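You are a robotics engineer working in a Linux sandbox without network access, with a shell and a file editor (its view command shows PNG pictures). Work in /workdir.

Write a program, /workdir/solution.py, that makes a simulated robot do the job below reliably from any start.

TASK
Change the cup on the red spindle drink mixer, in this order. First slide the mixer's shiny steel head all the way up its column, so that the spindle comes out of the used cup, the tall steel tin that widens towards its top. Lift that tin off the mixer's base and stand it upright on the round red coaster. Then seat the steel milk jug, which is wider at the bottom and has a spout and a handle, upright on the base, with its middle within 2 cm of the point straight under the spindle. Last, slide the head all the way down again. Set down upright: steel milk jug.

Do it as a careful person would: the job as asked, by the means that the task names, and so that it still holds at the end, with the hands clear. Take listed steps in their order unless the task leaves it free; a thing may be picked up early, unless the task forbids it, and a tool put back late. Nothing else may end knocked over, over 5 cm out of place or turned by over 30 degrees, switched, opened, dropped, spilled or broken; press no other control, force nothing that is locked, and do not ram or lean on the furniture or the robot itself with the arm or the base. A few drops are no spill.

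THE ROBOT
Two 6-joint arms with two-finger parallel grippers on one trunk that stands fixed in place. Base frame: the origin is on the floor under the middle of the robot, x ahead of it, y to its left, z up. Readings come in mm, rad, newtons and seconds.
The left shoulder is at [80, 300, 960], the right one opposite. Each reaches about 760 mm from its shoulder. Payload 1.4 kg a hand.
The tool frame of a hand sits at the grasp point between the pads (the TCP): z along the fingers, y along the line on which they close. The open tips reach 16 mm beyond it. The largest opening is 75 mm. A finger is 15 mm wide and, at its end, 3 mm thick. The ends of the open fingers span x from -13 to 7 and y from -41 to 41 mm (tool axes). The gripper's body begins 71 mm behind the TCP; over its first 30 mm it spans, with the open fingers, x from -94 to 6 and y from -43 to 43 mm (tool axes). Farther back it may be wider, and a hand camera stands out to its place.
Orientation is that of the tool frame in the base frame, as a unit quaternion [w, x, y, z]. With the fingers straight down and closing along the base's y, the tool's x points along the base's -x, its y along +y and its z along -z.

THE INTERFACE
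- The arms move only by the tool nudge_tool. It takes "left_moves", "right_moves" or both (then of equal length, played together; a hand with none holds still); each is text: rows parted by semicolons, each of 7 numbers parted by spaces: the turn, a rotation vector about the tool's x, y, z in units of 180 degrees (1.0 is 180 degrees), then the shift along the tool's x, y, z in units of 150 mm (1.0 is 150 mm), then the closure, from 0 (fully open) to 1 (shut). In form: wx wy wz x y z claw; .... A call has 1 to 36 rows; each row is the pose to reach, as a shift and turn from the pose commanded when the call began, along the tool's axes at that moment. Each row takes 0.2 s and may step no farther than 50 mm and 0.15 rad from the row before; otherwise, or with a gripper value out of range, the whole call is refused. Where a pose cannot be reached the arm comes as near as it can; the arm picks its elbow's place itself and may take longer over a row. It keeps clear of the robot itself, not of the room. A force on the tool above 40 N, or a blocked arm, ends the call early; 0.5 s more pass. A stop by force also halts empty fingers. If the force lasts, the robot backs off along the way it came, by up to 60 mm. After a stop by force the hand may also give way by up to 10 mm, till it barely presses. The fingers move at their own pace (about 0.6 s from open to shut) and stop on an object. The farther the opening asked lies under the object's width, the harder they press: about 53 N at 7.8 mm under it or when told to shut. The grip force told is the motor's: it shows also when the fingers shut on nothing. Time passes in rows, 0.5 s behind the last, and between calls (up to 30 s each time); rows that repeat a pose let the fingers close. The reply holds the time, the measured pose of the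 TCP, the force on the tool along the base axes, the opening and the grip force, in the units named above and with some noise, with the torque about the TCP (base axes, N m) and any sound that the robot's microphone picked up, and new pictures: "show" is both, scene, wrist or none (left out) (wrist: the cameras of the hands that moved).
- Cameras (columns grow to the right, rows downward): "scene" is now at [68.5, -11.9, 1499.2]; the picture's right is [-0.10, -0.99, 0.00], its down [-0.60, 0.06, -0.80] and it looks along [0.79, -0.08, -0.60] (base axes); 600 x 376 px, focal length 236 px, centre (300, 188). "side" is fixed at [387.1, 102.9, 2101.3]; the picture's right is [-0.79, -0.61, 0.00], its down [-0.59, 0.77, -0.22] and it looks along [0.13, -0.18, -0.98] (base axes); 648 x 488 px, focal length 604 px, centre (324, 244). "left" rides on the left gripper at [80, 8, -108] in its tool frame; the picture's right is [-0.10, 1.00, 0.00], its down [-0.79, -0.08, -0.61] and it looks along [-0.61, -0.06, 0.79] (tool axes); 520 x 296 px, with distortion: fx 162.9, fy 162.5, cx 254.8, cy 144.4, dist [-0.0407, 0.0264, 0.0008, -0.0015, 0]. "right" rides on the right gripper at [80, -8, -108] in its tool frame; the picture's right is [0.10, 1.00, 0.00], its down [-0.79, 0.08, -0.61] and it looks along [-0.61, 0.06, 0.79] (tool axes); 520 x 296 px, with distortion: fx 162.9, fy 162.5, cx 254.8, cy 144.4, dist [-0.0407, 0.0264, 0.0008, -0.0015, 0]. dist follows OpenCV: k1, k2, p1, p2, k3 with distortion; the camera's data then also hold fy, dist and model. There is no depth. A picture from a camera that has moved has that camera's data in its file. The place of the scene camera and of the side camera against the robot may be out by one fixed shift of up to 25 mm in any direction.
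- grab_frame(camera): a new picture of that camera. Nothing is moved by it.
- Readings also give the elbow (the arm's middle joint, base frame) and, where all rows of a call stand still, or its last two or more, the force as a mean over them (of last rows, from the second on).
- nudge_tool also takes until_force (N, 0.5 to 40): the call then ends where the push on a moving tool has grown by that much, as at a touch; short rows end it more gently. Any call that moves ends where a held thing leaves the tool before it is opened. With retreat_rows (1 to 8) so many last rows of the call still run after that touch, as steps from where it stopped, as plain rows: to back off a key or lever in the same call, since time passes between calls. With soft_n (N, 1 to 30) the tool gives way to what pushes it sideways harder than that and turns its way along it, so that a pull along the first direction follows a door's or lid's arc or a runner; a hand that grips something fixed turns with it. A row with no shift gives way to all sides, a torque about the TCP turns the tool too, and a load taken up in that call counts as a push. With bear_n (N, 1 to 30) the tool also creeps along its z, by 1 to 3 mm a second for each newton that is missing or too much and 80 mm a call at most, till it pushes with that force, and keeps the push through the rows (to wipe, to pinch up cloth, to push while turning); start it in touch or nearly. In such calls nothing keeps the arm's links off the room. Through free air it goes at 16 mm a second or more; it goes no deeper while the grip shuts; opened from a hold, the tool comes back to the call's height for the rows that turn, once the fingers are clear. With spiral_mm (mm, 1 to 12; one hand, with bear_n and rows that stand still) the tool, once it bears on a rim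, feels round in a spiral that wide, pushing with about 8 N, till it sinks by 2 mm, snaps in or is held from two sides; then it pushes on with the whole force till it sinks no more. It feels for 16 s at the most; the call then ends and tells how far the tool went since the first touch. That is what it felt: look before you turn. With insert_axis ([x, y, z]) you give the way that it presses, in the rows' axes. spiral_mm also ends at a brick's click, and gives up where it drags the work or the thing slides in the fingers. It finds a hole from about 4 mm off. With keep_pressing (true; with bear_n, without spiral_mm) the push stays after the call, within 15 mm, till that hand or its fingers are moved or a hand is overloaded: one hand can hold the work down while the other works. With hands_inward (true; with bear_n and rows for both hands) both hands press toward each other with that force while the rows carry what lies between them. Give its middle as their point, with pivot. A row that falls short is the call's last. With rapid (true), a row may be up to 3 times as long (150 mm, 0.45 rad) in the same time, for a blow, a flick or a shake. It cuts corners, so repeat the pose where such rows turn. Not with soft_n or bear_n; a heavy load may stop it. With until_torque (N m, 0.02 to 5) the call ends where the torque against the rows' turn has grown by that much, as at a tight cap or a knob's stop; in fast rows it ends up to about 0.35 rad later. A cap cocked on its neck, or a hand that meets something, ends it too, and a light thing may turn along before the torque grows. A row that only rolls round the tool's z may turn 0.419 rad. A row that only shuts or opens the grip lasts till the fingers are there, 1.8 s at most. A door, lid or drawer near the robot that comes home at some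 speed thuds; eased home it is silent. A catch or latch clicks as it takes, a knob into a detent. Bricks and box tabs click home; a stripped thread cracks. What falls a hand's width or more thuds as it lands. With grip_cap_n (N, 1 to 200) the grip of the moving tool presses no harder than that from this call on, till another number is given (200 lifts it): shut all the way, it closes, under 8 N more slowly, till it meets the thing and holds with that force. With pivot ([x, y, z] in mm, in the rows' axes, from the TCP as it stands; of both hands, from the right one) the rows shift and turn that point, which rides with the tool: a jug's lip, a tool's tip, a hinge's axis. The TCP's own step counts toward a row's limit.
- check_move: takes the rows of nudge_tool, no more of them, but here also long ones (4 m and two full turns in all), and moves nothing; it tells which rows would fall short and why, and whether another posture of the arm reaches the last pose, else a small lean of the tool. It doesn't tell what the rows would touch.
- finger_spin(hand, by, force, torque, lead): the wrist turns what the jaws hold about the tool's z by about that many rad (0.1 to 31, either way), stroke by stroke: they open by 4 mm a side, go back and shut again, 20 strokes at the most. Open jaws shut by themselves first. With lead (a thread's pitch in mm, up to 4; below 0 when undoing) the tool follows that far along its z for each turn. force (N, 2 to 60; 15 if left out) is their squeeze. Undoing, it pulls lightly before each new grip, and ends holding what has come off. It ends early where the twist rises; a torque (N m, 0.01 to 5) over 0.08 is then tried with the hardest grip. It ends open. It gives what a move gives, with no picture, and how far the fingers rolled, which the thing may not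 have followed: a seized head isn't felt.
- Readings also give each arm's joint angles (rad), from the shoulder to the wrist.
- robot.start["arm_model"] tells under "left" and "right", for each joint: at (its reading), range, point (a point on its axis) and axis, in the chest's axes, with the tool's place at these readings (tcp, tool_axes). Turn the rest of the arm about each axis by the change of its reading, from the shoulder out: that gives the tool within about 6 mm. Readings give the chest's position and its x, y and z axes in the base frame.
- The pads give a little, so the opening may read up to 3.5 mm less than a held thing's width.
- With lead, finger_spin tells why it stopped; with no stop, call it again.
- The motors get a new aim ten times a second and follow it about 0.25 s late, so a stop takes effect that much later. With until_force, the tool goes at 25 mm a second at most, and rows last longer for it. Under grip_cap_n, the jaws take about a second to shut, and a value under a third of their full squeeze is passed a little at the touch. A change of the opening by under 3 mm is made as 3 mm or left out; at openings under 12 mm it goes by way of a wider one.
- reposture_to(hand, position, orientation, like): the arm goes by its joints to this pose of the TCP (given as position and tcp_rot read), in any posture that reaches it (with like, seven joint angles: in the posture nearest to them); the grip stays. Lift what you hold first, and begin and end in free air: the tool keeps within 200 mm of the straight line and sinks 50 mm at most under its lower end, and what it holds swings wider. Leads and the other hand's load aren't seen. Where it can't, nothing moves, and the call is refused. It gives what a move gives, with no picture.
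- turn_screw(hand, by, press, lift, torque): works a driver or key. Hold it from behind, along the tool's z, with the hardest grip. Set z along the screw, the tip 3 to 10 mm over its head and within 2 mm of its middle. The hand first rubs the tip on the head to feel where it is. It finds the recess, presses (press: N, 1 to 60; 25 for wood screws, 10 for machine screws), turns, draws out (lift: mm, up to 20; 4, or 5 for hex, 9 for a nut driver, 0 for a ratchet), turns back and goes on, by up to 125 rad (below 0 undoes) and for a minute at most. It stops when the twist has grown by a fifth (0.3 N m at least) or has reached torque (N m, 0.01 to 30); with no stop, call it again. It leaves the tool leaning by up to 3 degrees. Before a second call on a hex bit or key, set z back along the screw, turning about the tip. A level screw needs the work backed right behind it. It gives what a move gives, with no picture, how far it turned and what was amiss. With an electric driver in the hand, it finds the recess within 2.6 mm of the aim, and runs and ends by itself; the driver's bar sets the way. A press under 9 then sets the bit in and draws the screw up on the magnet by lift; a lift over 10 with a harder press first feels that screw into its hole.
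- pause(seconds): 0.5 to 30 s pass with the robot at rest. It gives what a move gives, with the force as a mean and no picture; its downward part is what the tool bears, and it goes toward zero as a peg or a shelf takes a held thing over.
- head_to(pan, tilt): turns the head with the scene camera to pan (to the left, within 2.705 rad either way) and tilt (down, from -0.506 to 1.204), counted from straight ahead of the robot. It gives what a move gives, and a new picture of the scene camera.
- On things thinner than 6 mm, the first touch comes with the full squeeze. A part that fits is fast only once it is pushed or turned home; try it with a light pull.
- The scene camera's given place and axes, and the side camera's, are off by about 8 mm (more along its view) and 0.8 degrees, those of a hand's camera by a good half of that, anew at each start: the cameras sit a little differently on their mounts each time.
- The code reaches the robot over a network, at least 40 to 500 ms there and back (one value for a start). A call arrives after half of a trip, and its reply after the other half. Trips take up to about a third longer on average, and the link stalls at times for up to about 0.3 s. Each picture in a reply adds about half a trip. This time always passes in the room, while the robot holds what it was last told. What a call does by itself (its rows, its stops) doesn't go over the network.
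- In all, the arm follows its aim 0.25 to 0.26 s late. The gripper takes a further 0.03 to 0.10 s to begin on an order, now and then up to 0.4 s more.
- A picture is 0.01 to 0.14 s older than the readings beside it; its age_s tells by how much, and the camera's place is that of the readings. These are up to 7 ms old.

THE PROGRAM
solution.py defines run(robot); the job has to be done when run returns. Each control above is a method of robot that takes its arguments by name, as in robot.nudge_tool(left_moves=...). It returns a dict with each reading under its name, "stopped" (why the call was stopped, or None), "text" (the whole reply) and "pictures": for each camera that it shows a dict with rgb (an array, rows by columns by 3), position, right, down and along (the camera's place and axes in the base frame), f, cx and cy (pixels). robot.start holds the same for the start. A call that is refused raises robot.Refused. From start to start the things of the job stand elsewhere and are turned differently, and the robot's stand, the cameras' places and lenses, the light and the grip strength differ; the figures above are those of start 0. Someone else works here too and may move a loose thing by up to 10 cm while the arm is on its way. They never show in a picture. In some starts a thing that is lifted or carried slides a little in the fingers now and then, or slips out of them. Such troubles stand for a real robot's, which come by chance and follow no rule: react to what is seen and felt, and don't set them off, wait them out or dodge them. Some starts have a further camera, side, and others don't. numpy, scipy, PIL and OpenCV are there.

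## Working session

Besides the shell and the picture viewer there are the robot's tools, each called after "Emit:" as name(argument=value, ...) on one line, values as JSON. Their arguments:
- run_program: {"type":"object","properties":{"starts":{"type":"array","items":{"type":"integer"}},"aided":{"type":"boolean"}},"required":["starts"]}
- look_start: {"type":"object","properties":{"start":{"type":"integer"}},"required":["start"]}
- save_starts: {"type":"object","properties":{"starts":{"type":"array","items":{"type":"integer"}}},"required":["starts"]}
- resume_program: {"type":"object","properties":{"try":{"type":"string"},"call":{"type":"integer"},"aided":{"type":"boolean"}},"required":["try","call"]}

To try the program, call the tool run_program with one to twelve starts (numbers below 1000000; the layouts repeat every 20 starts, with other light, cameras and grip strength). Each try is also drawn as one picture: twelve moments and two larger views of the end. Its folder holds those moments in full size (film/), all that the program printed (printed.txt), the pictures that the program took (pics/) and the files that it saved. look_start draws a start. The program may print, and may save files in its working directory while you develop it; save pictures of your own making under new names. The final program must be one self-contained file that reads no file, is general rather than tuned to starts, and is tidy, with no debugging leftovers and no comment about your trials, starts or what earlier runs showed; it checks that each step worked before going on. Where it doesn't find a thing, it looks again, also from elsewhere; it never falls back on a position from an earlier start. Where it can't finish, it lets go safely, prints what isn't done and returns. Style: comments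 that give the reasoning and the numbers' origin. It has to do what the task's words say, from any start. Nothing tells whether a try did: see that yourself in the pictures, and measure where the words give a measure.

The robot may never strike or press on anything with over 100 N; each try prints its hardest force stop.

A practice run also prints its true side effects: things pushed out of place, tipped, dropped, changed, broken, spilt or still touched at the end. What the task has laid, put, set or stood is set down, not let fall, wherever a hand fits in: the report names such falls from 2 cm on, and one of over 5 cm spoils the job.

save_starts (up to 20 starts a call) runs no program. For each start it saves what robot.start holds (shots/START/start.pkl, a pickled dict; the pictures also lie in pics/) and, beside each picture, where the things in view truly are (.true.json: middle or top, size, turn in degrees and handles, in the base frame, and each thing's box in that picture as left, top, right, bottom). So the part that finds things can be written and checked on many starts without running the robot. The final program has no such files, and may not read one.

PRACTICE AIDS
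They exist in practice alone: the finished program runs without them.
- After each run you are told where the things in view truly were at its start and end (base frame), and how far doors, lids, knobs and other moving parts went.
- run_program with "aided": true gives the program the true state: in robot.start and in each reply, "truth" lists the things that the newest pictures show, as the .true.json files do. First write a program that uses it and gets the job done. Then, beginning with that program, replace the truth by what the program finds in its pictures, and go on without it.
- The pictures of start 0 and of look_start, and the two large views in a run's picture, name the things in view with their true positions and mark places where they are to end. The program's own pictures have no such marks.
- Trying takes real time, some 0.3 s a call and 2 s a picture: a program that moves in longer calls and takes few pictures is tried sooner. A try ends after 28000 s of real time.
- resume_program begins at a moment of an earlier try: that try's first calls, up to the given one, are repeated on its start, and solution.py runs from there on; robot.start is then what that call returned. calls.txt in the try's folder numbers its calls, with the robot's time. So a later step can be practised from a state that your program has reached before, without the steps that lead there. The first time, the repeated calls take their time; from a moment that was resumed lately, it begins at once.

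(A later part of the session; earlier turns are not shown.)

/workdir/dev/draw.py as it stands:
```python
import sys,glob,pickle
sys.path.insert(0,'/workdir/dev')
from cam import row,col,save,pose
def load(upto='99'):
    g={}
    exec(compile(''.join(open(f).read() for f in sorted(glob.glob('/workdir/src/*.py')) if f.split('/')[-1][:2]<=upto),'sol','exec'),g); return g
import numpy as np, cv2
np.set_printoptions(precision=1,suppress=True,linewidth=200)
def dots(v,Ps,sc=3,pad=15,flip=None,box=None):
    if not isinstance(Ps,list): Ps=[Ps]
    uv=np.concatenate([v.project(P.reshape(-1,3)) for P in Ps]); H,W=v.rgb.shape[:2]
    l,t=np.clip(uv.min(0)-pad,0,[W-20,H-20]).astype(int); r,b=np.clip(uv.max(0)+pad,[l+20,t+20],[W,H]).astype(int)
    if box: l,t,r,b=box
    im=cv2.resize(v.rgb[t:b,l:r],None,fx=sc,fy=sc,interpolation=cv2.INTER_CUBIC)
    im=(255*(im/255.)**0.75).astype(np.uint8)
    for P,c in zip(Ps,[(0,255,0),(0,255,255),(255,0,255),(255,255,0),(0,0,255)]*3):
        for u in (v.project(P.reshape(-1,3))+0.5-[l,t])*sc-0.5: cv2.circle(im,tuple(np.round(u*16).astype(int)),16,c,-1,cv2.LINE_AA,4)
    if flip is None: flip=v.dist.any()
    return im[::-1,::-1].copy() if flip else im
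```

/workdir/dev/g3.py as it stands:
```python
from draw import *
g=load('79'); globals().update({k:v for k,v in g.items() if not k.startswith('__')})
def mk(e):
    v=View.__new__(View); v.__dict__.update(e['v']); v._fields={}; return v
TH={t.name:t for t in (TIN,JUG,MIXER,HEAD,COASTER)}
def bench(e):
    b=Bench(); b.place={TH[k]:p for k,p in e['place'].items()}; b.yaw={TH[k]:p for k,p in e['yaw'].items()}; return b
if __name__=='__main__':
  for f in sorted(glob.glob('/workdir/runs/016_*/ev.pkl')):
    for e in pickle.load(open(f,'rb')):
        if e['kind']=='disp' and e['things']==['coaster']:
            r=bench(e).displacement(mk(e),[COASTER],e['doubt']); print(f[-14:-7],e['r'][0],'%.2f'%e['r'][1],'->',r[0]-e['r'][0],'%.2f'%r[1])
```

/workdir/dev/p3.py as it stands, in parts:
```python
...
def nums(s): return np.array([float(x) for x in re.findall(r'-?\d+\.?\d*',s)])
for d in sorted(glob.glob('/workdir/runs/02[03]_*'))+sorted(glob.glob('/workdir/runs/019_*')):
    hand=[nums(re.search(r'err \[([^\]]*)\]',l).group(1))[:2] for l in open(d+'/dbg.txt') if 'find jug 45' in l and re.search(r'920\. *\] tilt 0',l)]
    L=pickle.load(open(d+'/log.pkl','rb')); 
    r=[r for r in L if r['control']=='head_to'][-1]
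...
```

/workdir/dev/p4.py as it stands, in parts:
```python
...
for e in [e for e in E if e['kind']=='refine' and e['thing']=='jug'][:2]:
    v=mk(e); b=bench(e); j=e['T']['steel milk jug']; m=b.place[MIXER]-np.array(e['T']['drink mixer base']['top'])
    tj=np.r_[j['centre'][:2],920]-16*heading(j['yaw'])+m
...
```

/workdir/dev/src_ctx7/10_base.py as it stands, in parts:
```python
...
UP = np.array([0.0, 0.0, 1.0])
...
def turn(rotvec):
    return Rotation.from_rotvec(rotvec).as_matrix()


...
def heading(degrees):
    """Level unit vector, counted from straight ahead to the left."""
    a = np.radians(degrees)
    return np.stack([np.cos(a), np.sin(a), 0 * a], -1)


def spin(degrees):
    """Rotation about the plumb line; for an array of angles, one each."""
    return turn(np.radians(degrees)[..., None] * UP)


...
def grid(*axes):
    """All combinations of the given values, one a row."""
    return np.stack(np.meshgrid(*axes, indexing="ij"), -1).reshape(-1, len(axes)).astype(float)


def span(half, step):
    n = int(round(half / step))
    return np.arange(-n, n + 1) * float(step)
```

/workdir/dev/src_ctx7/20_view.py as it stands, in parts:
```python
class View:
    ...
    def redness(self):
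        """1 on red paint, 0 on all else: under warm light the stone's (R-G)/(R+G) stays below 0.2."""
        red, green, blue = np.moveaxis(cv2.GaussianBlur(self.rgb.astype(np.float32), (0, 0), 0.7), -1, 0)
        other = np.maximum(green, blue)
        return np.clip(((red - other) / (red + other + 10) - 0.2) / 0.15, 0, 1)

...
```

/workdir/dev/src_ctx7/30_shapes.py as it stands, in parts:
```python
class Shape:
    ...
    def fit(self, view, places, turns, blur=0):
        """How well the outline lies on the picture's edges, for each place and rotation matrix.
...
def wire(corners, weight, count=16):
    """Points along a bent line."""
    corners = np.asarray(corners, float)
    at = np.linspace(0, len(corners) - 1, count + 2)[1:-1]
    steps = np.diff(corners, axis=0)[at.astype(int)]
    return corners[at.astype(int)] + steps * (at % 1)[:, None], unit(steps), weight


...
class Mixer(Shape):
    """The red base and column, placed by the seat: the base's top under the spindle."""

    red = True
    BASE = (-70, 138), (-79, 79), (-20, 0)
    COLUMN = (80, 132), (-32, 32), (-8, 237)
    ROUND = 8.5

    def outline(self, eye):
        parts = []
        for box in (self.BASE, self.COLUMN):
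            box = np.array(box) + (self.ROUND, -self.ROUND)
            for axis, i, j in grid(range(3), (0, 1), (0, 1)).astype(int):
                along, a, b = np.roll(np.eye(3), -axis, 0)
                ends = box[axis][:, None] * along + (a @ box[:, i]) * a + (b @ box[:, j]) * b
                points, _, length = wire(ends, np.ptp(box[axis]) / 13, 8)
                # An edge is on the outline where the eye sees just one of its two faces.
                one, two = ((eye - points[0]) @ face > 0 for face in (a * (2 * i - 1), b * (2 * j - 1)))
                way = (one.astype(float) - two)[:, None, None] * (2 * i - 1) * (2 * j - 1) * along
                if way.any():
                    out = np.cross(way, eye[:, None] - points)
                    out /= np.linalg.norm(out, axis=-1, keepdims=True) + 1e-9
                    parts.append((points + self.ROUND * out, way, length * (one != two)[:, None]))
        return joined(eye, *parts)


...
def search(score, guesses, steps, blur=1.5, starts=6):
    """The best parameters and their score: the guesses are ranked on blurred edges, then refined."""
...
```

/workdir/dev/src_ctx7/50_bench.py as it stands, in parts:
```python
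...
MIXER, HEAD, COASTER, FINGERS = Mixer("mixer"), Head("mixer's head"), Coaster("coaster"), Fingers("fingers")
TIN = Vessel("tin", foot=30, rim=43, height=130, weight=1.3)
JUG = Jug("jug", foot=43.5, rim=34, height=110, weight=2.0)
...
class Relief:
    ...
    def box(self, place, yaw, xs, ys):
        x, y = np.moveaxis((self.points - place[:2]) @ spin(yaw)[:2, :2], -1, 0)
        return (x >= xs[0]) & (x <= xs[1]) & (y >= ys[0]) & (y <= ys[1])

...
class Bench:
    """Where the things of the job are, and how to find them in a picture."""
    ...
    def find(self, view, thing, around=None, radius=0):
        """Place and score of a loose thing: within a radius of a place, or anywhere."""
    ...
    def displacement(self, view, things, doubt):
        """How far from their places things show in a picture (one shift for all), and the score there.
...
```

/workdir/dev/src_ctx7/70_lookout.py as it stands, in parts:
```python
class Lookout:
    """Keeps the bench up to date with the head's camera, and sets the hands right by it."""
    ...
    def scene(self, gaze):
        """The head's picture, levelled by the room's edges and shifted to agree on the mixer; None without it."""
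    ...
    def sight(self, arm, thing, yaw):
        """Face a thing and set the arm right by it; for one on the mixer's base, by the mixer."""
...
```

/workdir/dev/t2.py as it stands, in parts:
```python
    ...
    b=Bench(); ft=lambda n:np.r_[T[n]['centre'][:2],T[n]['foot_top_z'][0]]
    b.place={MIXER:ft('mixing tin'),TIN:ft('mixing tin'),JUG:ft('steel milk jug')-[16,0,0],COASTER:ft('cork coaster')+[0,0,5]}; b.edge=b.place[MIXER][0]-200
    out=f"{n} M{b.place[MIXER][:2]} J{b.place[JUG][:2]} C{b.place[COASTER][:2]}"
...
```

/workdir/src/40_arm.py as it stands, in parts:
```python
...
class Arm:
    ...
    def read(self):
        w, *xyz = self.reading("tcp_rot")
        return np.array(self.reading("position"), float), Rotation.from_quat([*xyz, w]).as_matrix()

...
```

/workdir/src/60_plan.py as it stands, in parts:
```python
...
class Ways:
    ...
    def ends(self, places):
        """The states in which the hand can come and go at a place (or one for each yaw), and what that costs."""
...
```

View /workdir/dev/a.png

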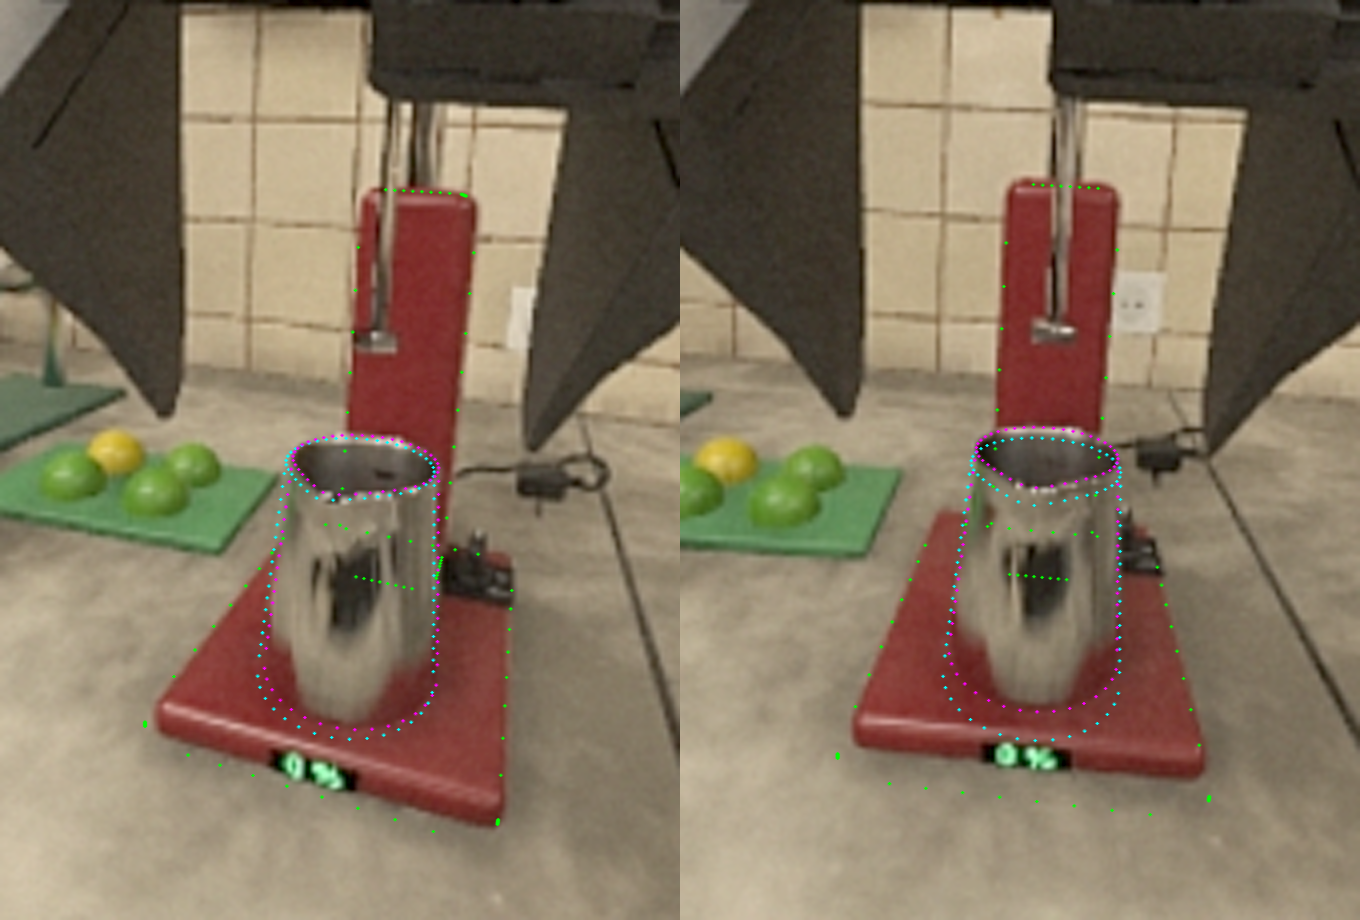

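```bash
cd /workdir; cat src/20_view.py; cat > dev/p5.py <<'E'
from g3 import *
np.set_printoptions(precision=2)
E=pickle.load(open('/workdir/runs/023_start100/ev.pkl','rb'))
e=[e for e in E if e['kind']=='refine' and e['thing']=='jug'][1]
v=mk(e); b=bench(e)
for dz in range(-12,13,3):
    print(dz,MIXER.fit(v,b.place[MIXER]+grid(np.arange(-6,31,3),[0],[dz]),spin(b.yaw[MIXER])))
f=v.redness(); cv2.imwrite('/workdir/dev/a.png',cv2.resize(np.clip(f*200,0,255).astype(np.uint8)[::-1,::-1],None,fx=2,fy=2))
E
python3 dev/p5.py
```

```text
class View:
    """A picture with its camera, and the picture's edges."""

    def __init__(self, picture):
        self.rgb = np.ascontiguousarray(picture["rgb"], np.uint8)
        self.eye = np.array(picture["position"], float)
        self.axes = np.array([picture[k] for k in ("right", "down", "along")], float)
        self.f = np.array([picture["f"], picture.get("fy", picture["f"])], float)
        # The camera's data count from the picture's corner, arrays from the first pixel's middle.
        self.centre = np.array([picture["cx"], picture["cy"]], float) - 0.5
        self.dist = np.array(picture.get("dist", np.zeros(5)), float)
        self.hidden = np.zeros(self.rgb.shape[:2], np.uint8)
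        self._fields = {}

    def project(self, points):
        """Pixels of points; those behind or far beside the camera land off the picture."""
        c = (points - self.eye) @ self.axes.T
        depth = np.maximum(c[..., 2], 1e-3)
        x, y = np.clip(c[..., 0] / depth, -3, 3), np.clip(c[..., 1] / depth, -3, 3)
        if self.dist.any():
            k1, k2, p1, p2, k3 = self.dist
            rr = x * x + y * y
            gain = 1 + rr * (k1 + rr * (k2 + rr * k3))
            x, y = (x * gain + 2 * p1 * x * y + p2 * (rr + 2 * x * x),
                    y * gain + p1 * (rr + 2 * y * y) + 2 * p2 * x * y)
        return np.stack([x, y], -1) * self.f + self.centre

    def rays(self, pixels):
        slopes = ((np.asarray(pixels, float) - self.centre) / self.f).reshape(-1, 1, 2)
        slopes = cv2.undistortPoints(slopes, np.eye(3), self.dist)[:, 0]
        return np.column_stack([slopes, np.ones(len(slopes))]) @ self.axes

    def sample(self, image, pixels):
        """Values of an image of the picture's size at pixels; zero off it."""
        listed = pixels.reshape(-1, 2).astype(np.float32)
        rows = np.pad(listed, ((0, -len(listed) % 1024), (0, 0))).reshape(-1, 1024, 2)
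        values = cv2.remap(image, rows, None, cv2.INTER_LINEAR)
        values = values.reshape((-1,) + image.shape[2:])[:len(listed)]
        return values.reshape(pixels.shape[:-1] + image.shape[2:])

    def without(self, *clouds):
        """This view with the hull of each cloud of points left out."""
        view = copy.copy(self)
        mask = np.zeros_like(self.hidden)
        for cloud in clouds:
            cv2.fillConvexPoly(mask, cv2.convexHull(self.project(cloud).astype(np.int32)), 1)
        view.hidden, view._fields = self.hidden | cv2.dilate(mask, np.ones((7, 7), np.uint8)), {}
        return view

    def edges(self, blur):
        """Edge direction as a doubled angle (cos, sin), of length 1 on any clear edge.

        Steel mirrors its surroundings, so neither the sign nor the size of
        the contrast along its outline is known; only the direction counts.
        """
        if ("edge", blur) not in self._fields:
            smooth = cv2.GaussianBlur(self.rgb.astype(np.float32), (0, 0), 0.7)
            gx = cv2.Sobel(smooth, cv2.CV_32F, 1, 0) / 8
            gy = cv2.Sobel(smooth, cv2.CV_32F, 0, 1) / 8
            xx, yy, xy = (gx * gx).mean(2), (gy * gy).mean(2), (gx * gy).mean(2)
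            # Slopes under 3 grey levels a pixel are grain and the stone's mottle.
            scale = cv2.dilate(xx + yy, np.ones((3, 3))) + 3.0 ** 2
            field = np.dstack([xx - yy, 2 * xy]) / scale[..., None]
            field[self.hidden > 0] = 0
            self._fields["edge", blur] = cv2.GaussianBlur(field, (0, 0), blur) if blur else field
        return self._fields["edge", blur]

    def redness(self):
        """1 on red paint, 0 on all else: under warm light the stone's (R-G)/(R+G) stays below 0.2."""
        red, green, blue = np.moveaxis(cv2.GaussianBlur(self.rgb.astype(np.float32), (0, 0), 0.7), -1, 0)
        other = np.maximum(green, blue)
        return np.clip(((red - other) / (red + other + 10) - 0.2) / 0.15, 0, 1)

    def red_slopes(self, blur):
        """Which way it gets redder; of length 1 on the border of red paint."""
        if ("red", blur) not in self._fields:
            red = cv2.GaussianBlur(self.redness(), (0, 0), 1.0 + blur)
            field = np.dstack([cv2.Sobel(red, cv2.CV_32F, 1, 0), cv2.Sobel(red, cv2.CV_32F, 0, 1)])
            field[self.hidden > 0] = 0
            self._fields["red", blur] = field * np.float32((1.0 + blur) * 3.1 / 8)
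        return self._fields["red", blur]

    def match(self, points, tangents, blur=0, red=False):
        """For each outline point: 1 on an edge that runs with it, -1 on one across it.

        With red, half of that goes by whether red lies to the tangent's left.
        Also tells which of the points are in sight.
        """
        pixels = self.project(points)
        d = self.project(points + tangents) - pixels
        dx, dy = np.moveaxis(d / (np.linalg.norm(d, axis=-1, keepdims=True) + 1e-9), -1, 0)
        e = self.sample(self.edges(blur), pixels)
        score = e[..., 0] * (dy * dy - dx * dx) - e[..., 1] * 2 * dx * dy
        if red:
            e = self.sample(self.red_slopes(blur), pixels)
            score = (score + e[..., 0] * dy - e[..., 1] * dx) / 2
        return score, self.sample(1 - self.hidden, pixels)

    def room_turn(self, guesses):
        """Rotation vector of the room's axes as this camera has them.

        Walls, tiles and furniture are plumb and square, so most straight
        edges run along one of three axes. Gives None unless 150 pixels of
        edge bear the answer out on two axes (two fix a rotation).
        """
        grey = cv2.GaussianBlur(cv2.cvtColor(self.rgb, cv2.COLOR_RGB2GRAY), (0, 0), 0.8)
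        lines = cv2.createLineSegmentDetector(scale=1.0).detect(grey)[0]
        if lines is None:
            return None
        a, b = lines[:, 0, :2], lines[:, 0, 2:]
        length = np.linalg.norm(a - b, axis=1)
        keep = (length > 12) & (self.sample(self.hidden, (a + b) / 2) == 0)
        if keep.sum() < 10:
            return None
        a, b, length = self.rays(a[keep]), self.rays(b[keep]), length[keep]
        normal, middle = unit(np.cross(a, b)), unit(a + b)

        def misfit(rotvec):
            room = turn(rotvec)
            return np.abs(normal @ room) / np.sqrt(1.02 - (middle @ room) ** 2)

        votes = (np.exp(-(misfit(guesses).min(-1) / 0.035) ** 2) * length).sum(-1)
        best = guesses[np.argmax(votes)]
        for width in (0.03, 0.02):
            best = least_squares(lambda w: misfit(w).min(-1) * np.sqrt(length / 20), best,
                                 loss="arctan", f_scale=width).x
        off = misfit(best)
        support = [length[(off.min(1) < 0.025) & (off.argmin(1) == k)].sum() for k in range(3)]
        return best if sorted(support)[1] > 150 else None

-12 [0.1  0.13 0.13 0.13 0.14 0.15 0.16 0.16 0.15 0.14 0.14 0.16 0.18]
-9 [0.18 0.2  0.19 0.2  0.21 0.21 0.21 0.2  0.19 0.19 0.21 0.23 0.18]
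-6 [0.27 0.26 0.26 0.27 0.27 0.26 0.26 0.25 0.24 0.26 0.28 0.22 0.19]
-3 [0.29 0.29 0.29 0.3  0.29 0.28 0.26 0.26 0.28 0.29 0.24 0.21 0.2 ]
0 [0.31 0.32 0.33 0.31 0.29 0.28 0.27 0.29 0.3  0.25 0.22 0.22 0.23]
3 [0.3  0.31 0.31 0.29 0.28 0.27 0.29 0.31 0.25 0.23 0.24 0.25 0.24]
6 [0.25 0.25 0.25 0.24 0.24 0.25 0.28 0.24 0.22 0.23 0.24 0.23 0.25]
9 [0.19 0.19 0.19 0.19 0.22 0.25 0.21 0.19 0.21 0.21 0.2  0.23 0.2 ]
12 [0.15 0.15 0.15 0.19 0.23 0.2  0.18 0.19 0.19 0.18 0.2  0.17 0.13]
```

View /workdir/dev/a.png

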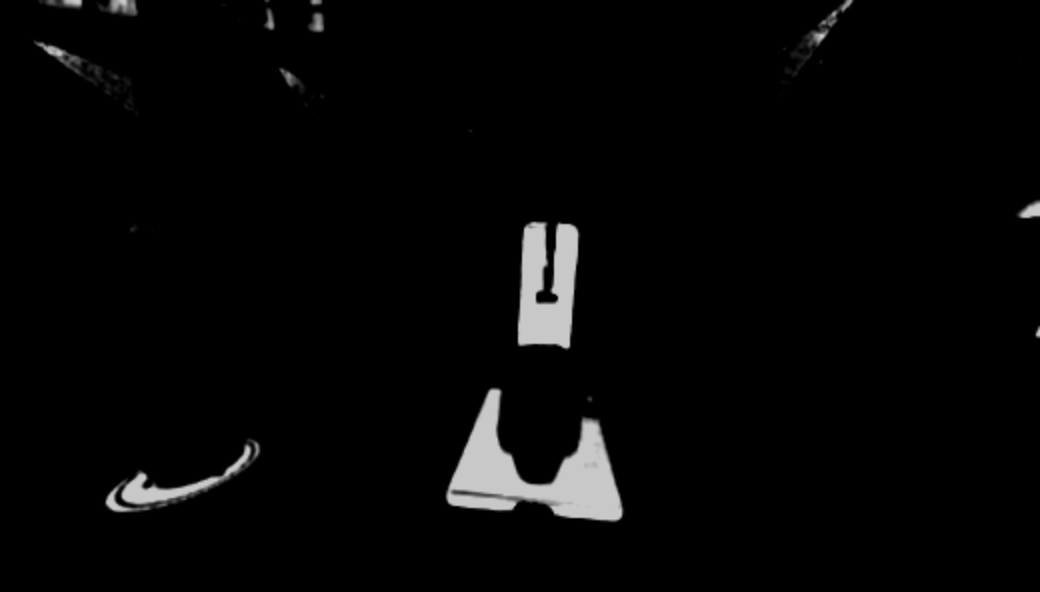

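```bash
cd /workdir; cat > dev/p5.py <<'E'
from g3 import *
np.set_printoptions(precision=2)
for run in ('023_start100','023_start101','023_start93','020_start112','020_start102'):
  E=pickle.load(open(f'/workdir/runs/{run}/ev.pkl','rb'))
  for e in [e for e in E if e['kind']=='refine' and e['thing']=='jug'][:3]:
    v=mk(e); b=bench(e); j=e['T']['steel milk jug']; M=b.place[MIXER]; m=M-np.array(e['T']['drink mixer base']['top'])
    tj=np.r_[j['centre'][:2],920]-16*heading(j['yaw'])+m
    def sc(x,blur,my=0.0):
        R=turn(np.radians(x[:,3:])); c=M+60*UP
        f=lambda p: c+x[:,:3]+(R@(p-c))
        return MIXER.fit(v,f(M),R@spin(my),blur)+JUG.fit(v,f(tj),R@spin(float(j['yaw'])),blur)
    x,s=search(sc,grid(span(18,6),span(4,4),span(9,3),span(1,1),span(3,1),span(2,1)),(3,2,2,.5,.5,.5),starts=4)
    print(run,'err',(e['r'][0]-tj)[:2],'mixer yaw',b.yaw[MIXER],'6dof',x,'%.2f'%s,'mixer now %.2f'%MIXER.fit(v,M[None],spin(b.yaw[MIXER]))[0],flush=True)
E
python3 dev/p5.py
```

```text
023_start100 err [ 5.97 -1.26] mixer yaw -1.0 6dof [ 6.   -1.    0.    0.   -0.25 -0.12] 0.82 mixer now 0.38
023_start100 err [16.47 -0.26] mixer yaw -1.0 6dof [15.75 -0.5   1.   -0.25 -0.88 -0.12] 0.78 mixer now 0.33
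023_start100 err [13.81 -0.57] mixer yaw -1.0 6dof [13.5  -1.    1.   -0.38 -1.25 -0.62] 0.77 mixer now 0.35
023_start101 err [-1.24 -0.42] mixer yaw -0.75 6dof [-0.75 -0.5   0.   -0.38 -0.5  -0.25] 0.84 mixer now 0.38
023_start101 err [-0.24 -1.42] mixer yaw -0.75 6dof [ 0.   -1.    0.   -0.12 -0.62 -0.12] 0.76 mixer now 0.36
023_start93 err [-0.91  0.94] mixer yaw 0.25 6dof [-1.5   1.    1.   -0.38 -1.25 -1.25] 0.84 mixer now 0.36
023_start93 err [-0.41  1.44] mixer yaw 0.25 6dof [ 1.5   1.   -0.5  -0.5  -1.   -1.25] 0.87 mixer now 0.40
020_start112 err [-1.01  1.47] mixer yaw 0.5 6dof [-0.75  1.5   0.   -0.75 -1.   -0.88] 0.77 mixer now 0.39
020_start112 err [1.49 1.47] mixer yaw 0.5 6dof [ 0.    1.    1.   -0.38 -0.38 -1.  ] 0.71 mixer now 0.37
020_start112 err [-0.51  0.97] mixer yaw 0.5 6dof [-2.25  0.5   2.   -0.12 -0.12  0.12] 0.65 mixer now 0.41
020_start102 err [7.65 1.09] mixer yaw 0.0 6dof [10.5   1.5  -1.   -0.12 -0.88 -0.5 ] 0.79 mixer now 0.37
020_start102 err [-0.35  0.59] mixer yaw 0.0 6dof [ 0.75  0.5  -0.5  -0.12 -0.25 -0.62] 0.80 mixer now 0.38
```

```bash
cd /workdir; cat > dev/p6.py <<'E'
from g3 import *
np.set_printoptions(precision=1)
orig=Mixer.outline
def weighted(k,kf):
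    def outline(self,eye):
        P,T,W=orig(self,eye)
        across=(np.abs(T[...,1])>0.5); front=across&(P[...,0]<-50)
        return P,T,W*np.where(front,kf,np.where(across,k,1))
    return outline
cases=[]
for f in sorted(glob.glob('/workdir/runs/02[03]_*/ev.pkl')):
    E=pickle.load(open(f,'rb')); seen=set()
    for k,e in enumerate(E):
        if e['kind']=='refine' and e['place'].get('mixer') is not None:
            d=[d for d in E[:k] if d['kind']=='disp' and d['i']==e['i'] and d['things']==['mixer']]
            if not d: continue
            name='mixing tin' if e['thing']=='tin' else 'steel milk jug'; j=e['T'][name]
            if j['foot_top_z'][0]!=920 or j['tilt']>1: continue
            m=e['place']['mixer']-np.array(e['T']['drink mixer base']['top'])
            t=np.r_[j['centre'][:2],920]-(16*heading(j['yaw']) if e['thing']=='jug' else 0)+m
            cases.append((f[14:26],d[-1],e['r'][0]-t,e['thing']))
    del E
print(len(cases))
for k,kf in ((1,1),(1,2),(1,3),(2,2),(1,4)):
    Mixer.outline=weighted(k,kf); errs=[]; sc=[]
    for run,d,err,thing in cases:
        r=bench(d).displacement(mk(d),[MIXER],d['doubt']); ch=r[0]-d['r'][0]
        v=mk(d); sight=d['place']['mixer']+70*UP-v.eye
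        # change of the found place: along the sight line to the vessel
        errs.append(err[:2]-ch[:2]+ch[2]*sight[:2]/sight[2]); sc.append(r[1])
    errs=np.array(errs); print(k,kf,'mean',errs.mean(0),'sd',errs.std(0),'worst',np.sort(np.abs(errs[:,0]))[-9:],'score %.2f %.2f'%(min(sc),np.mean(sc)),flush=True)
E
python3 dev/p6.py
```

```text
125
1 1 mean [0.8 0.3] sd [3.9 0.8] worst [ 7.6  7.8  8.8 13.8 15.8 16.3 16.5 17.3 18.3] score 0.28 0.36
1 2 mean [-0.1  0.2] sd [2.5 0.8] worst [ 2.4  2.4  2.5  3.2  3.6  6.7  7.3 15.3 17.2] score 0.33 0.41
1 3 mean [-0.4  0.2] sd [1.4 0.7] worst [2.2 2.3 2.4 2.4 2.7 3.2 3.5 6.7 7.3] score 0.38 0.47
2 2 mean [-0.4  0.2] sd [2.4 0.8] worst [ 2.4  2.5  3.2  3.6  4.4  5.   6.7 14.1 17.2] score 0.32 0.40
1 4 mean [-0.7  0.1] sd [2.1 0.8] worst [ 2.4  2.4  2.5  2.7  3.2  3.5  6.7  7.3 18.6] score 0.43 0.53
```

```bash
cd /workdir; grep -H '!! MOVED' runs/0{14,15,16,17,18,19,20,21,23}_*/dbg.txt 2>/dev/null | sed -E 's/ +/ /g; s/runs.//; s/.dbg.txt//' | grep -E 'tilt 0' | awk '{print}' | grep -E '\. (-?0)\.\]' | cut -c1-150 | head -50
```

```text
014_start36: 27.3 11 !! MOVED lime half [58. 0. 0.] yaw 0.0 tilt 0 L [-545.5 430.9 183.2] R [-200.6 -191.7 303. ]
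014_start36: 27.3 11 !! MOVED lime half [-58. 75. 0.] yaw 0.0 tilt 0 L [-603.5 430.9 183.2] R [-258.6 -191.7 303. ]
014_start36: 28.4 12 !! MOVED lime half [ 0. -75. 0.] yaw 0.0 tilt 0 L [-545.5 355.9 183.2] R [-196.3 -266.7 301. ]
014_start36: 28.4 12 !! MOVED lime half [58. 0. 0.] yaw 0.0 tilt 0 L [-545.5 430.9 183.2] R [-196.3 -191.7 301. ]
014_start36: 28.4 12 !! MOVED lime half [-58. 75. 0.] yaw 0.0 tilt 0 L [-603.5 430.9 183.2] R [-254.3 -191.7 301. ]
014_start36: 30.3 13 !! MOVED lime half [ 0. -75. 0.] yaw 0.0 tilt 0 L [-545.5 355.9 183.2] R [-196.4 -266.8 303.7]
014_start36: 30.3 13 !! MOVED lime half [58. 0. 0.] yaw 0.0 tilt 0 L [-545.5 430.9 183.2] R [-196.4 -191.8 303.7]
014_start36: 30.3 13 !! MOVED lime half [-58. 75. 0.] yaw 0.0 tilt 0 L [-603.5 430.9 183.2] R [-254.4 -191.8 303.7]
014_start36: 31.3 14 !! MOVED lime half [ 0. -75. 0.] yaw 0.0 tilt 0 L [-545.5 356. 183.2] R [-196.8 -265.6 304.3]
014_start36: 31.3 14 !! MOVED lime half [58. 0. 0.] yaw 0.0 tilt 0 L [-545.5 431. 183.2] R [-196.8 -190.6 304.3]
014_start36: 31.3 14 !! MOVED lime half [-58. 75. 0.] yaw 0.0 tilt 0 L [-603.5 431. 183.2] R [-254.8 -190.6 304.3]
014_start36: 39.3 15 !! MOVED lime half [ 0. -75. 0.] yaw 0.0 tilt 0 L [-545.6 356. 183.2] R [-197. -266.2 353.3]
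014_start36:101.7 29 !! MOVED lime half [ 0. 75. 0.] yaw 0.0 tilt 0 L [-545.7 430.9 183.2] R [-295.1 -188.7 188.6]
014_start36:101.7 29 !! MOVED lime half [ 58. -75. 0.] yaw 0.0 tilt 0 L [-545.7 355.9 183.2] R [-295.1 -263.7 188.6]
014_start36:101.7 30 !! MOVED lime half [-58. 0. 0.] yaw 0.0 tilt 0 L [-903. 50. -926.] R [-903. 50. -926.]
014_start36:101.7 30 !! MOVED lime half [ 0. 75. 0.] yaw 0.0 tilt 0 L [-845. 50. -926.] R [-845. 50. -926.]
014_start36:101.7 30 !! MOVED lime half [ 58. -75. 0.] yaw 0.0 tilt 0 L [-845. -25. -926.] R [-845. -25. -926.]
014_start36:152.4 48 !! MOVED lime half [-58. 0. 0.] yaw 0.0 tilt 0 L [-603.8 431. 183.4] R [-350.3 -185.6 186. ]
014_start36:152.4 48 !! MOVED lime half [ 0. 75. 0.] yaw 0.0 tilt 0 L [-545.8 431. 183.4] R [-292.3 -185.6 186. ]
014_start36:152.4 48 !! MOVED lime half [ 58. -75. 0.] yaw 0.0 tilt 0 L [-545.8 356. 183.4] R [-292.3 -260.6 186. ]
014_start36:152.4 49 !! MOVED lime half [-58. 0. 0.] yaw 0.0 tilt 0 L [-903. 50. -926.] R [-903. 50. -926.]
014_start36:152.4 49 !! MOVED lime half [ 0. 75. 0.] yaw 0.0 tilt 0 L [-845. 50. -926.] R [-845. 50. -926.]
014_start36:152.4 49 !! MOVED lime half [ 58. -75. 0.] yaw 0.0 tilt 0 L [-845. -25. -926.] R [-845. -25. -926.]
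014_start36:203.2 67 !! MOVED lime half [-58. 0. 0.] yaw 0.0 tilt 0 L [-603.7 430.9 183.2] R [-338.8 -189.8 183.3]
014_start36:203.2 67 !! MOVED lime half [ 0. 75. 0.] yaw 0.0 tilt 0 L [-545.7 430.9 183.2] R [-280.8 -189.8 183.3]
014_start36:203.2 67 !! MOVED lime half [ 58. -75. 0.] yaw 0.0 tilt 0 L [-545.7 355.9 183.2] R [-280.8 -264.8 183.3]
014_start36:203.2 68 !! MOVED lime half [-58. 0. 0.] yaw 0.0 tilt 0 L [-903. 50. -926.] R [-903. 50. -926.]
014_start36:203.2 68 !! MOVED lime half [ 0. 75. 0.] yaw 0.0 tilt 0 L [-845. 50. -926.] R [-845. 50. -926.]
014_start36:203.2 68 !! MOVED lime half [ 58. -75. 0.] yaw 0.0 tilt 0 L [-845. -25. -926.] R [-845. -25. -926.]
014_start40: 0.0 0 !! MOVED rocks glass [ 20. 220. 0.] yaw 0.0 tilt 0 L [-382.7 37.5 -58.6] R [-382.4 -559.8 -59.7]
014_start40: 2.0 1 !! MOVED rocks glass [ -20. -220. 0.] yaw 0.0 tilt 0 L [-442.4 -181.9 88.1] R [-402.3 -779.6 -59.7]
014_start40: 17.9 6 !! MOVED lime half [ 0. -75. 0.] yaw 0.0 tilt 0 L [-495.9 254.4 183.1] R [-286.7 -266.1 185. ]
014_start40: 17.9 6 !! MOVED lime half [ 0. 75. 0.] yaw 0.0 tilt 0 L [-495.9 329.4 183.1] R [-286.7 -191.1 185. ]
014_start40: 17.9 6 !! MOVED lime half [ 58. -75. 0.] yaw 0.0 tilt 0 L [-495.9 254.4 183.1] R [-286.7 -266.1 185. ]
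014_start40: 17.9 7 !! MOVED lime half [-58. 0. 0.] yaw 0.0 tilt 0 L [-853. -50. -926.] R [-853. -50. -926.]
014_start40: 17.9 7 !! MOVED lime half [ 0. 75. 0.] yaw 0.0 tilt 0 L [-795. -50. -926.] R [-795. -50. -926.]
014_start40: 17.9 7 !! MOVED lime half [ 58. -75. 0.] yaw 0.0 tilt 0 L [-795. -125. -926.] R [-795. -125. -926.]
014_start40: 26.2 10 !! MOVED lime half [-58. 0. 0.] yaw 0.0 tilt 0 L [-554. 329.5 183.1] R [-329.9 -189.1 317.5]
014_start40: 28.2 11 !! MOVED lime half [58. 0. 0.] yaw 0.0 tilt 0 L [-496. 329.5 183.1] R [-232.2 -191.1 320.6]
014_start40: 28.2 11 !! MOVED lime half [-58. 75. 0.] yaw 0.0 tilt 0 L [-554. 329.5 183.1] R [-290.2 -191.1 320.6]
014_start40: 29.4 12 !! MOVED lime half [ 0. -75. 0.] yaw 0.0 tilt 0 L [-496. 254.5 183. ] R [-229.4 -265. 319.2]
014_start40: 29.4 12 !! MOVED lime half [58. 0. 0.] yaw 0.0 tilt 0 L [-496. 329.5 183. ] R [-229.4 -190. 319.2]
014_start40: 29.4 12 !! MOVED lime half [-58. 75. 0.] yaw 0.0 tilt 0 L [-554. 329.5 183. ] R [-287.4 -190. 319.2]
014_start40: 31.2 13 !! MOVED lime half [ 0. -75. 0.] yaw 0.0 tilt 0 L [-496. 254.5 183. ] R [-229.1 -264.7 320.8]
014_start40: 31.2 13 !! MOVED lime half [58. 0. 0.] yaw 0.0 tilt 0 L [-496. 329.5 183. ] R [-229.1 -189.7 320.8]
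014_start40: 31.2 13 !! MOVED lime half [-58. 75. 0.] yaw 0.0 tilt 0 L [-554. 329.5 183. ] R [-287.1 -189.7 320.8]
014_start40: 32.4 14 !! MOVED lime half [ 0. -75. 0.] yaw 0.0 tilt 0 L [-496. 254.5 183. ] R [-229.2 -264.9 321.2]
014_start40: 32.4 14 !! MOVED lime half [58. 0. 0.] yaw 0.0 tilt 0 L [-496. 329.5 183. ] R [-229.2 -189.9 321.2]
014_start40: 32.4 14 !! MOVED lime half [-58. 75. 0.] yaw 0.0 tilt 0 L [-554. 329.5 183. ] R [-287.2 -189.9 321.2]
014_start40: 40.6 15 !! MOVED lime half [ 0. -75. 0.] yaw 0.0 tilt 0 L [-496. 254.5 183. ] R [-229.2 -265.4 362.4]
```

```bash
cd /workdir; python3 - <<'E'
def sub(f,a,b):
    s=open(f).read(); assert s.count(a)==1,(f,a,s.count(a)); open(f,'w').write(s.replace(a,b))
sub('src/30_shapes.py','''                points, _, length = wire(ends, np.ptp(box[axis]) / 13, 8)
''','''                # The base's front is the one edge that tells the range well, so it counts thrice.
                front = (ends[:, 0] < 0).all() and axis == 1
                points, _, length = wire(ends, np.ptp(box[axis]) / 13 * (self.FRONT if front else 1), 8)
''')
sub('src/30_shapes.py','''    ROUND = 8.5
''','''    ROUND = 8.5
    FRONT = 3
''')
E
cat > dev/p7.py <<'E'
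from g3 import *
res={1:[],3:[]}
for d in sorted(glob.glob('/workdir/runs/02[03]_*'))+sorted(glob.glob('/workdir/runs/019_*')):
    L=pickle.load(open(d+'/log.pkl','rb')); r0=[r for r in L if r['control']=='head_to'][0]; del L
    T={t['name']:t for t in r0['truth']}
    class Lk:
        def call(s,*a,**k): return r0
    for k in res:
        Mixer.FRONT=k
        b=Bench(); lo=Lookout(Lk(),(),b); v=lo.scene(lo.GAZES[0]); m=b.place[MIXER]-np.array(T['drink mixer base']['top'])
        row=[b.yaw[MIXER]]
        for th,n in ((TIN,'mixing tin'),(JUG,'steel milk jug'),(COASTER,'cork coaster')):
            t=np.r_[T[n]['centre'][:2],900]-(16*(th is JUG),0,0); p,s=b.find(v,th,t+m,20); row+=list((p-m-t)[:2])
        res[k].append(row)
for k,r in res.items(): r=np.array(r); print(k,'mean',r.mean(0),'sd',r.std(0),'max',np.abs(r).max(0))
E
python3 dev/p7.py
```

```text
1 mean [-0.   3.3 -1.1 -2.1  0.1 -0.2  0.5] sd [0.6 1.9 0.8 1.2 1.8 1.  3.2] max [1.5 7.5 3.  5.  4.5 2.  8.5]
3 mean [ 0.   2.9 -0.8 -2.1 -0.3 -0.1 -0.2] sd [0.5 1.7 0.7 1.4 1.8 1.2 2.9] max [1.2 7.  3.  6.  4.5 2.5 6.5]
```

```bash
cd /workdir; wc -l src/*; cat dev/build.sh
```

```text
   69 src/10_base.py
  131 src/20_view.py
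  226 src/30_shapes.py
  281 src/40_arm.py
  218 src/50_bench.py
  280 src/60_plan.py
  153 src/70_lookout.py
  254 src/75_steps.py
   85 src/79_job.py
 1697 total
#!/bin/bash
# build.sh [extra files]
cd /workdir; cat src/*.py "$@" > solution.py; python3 -m py_compile solution.py
```

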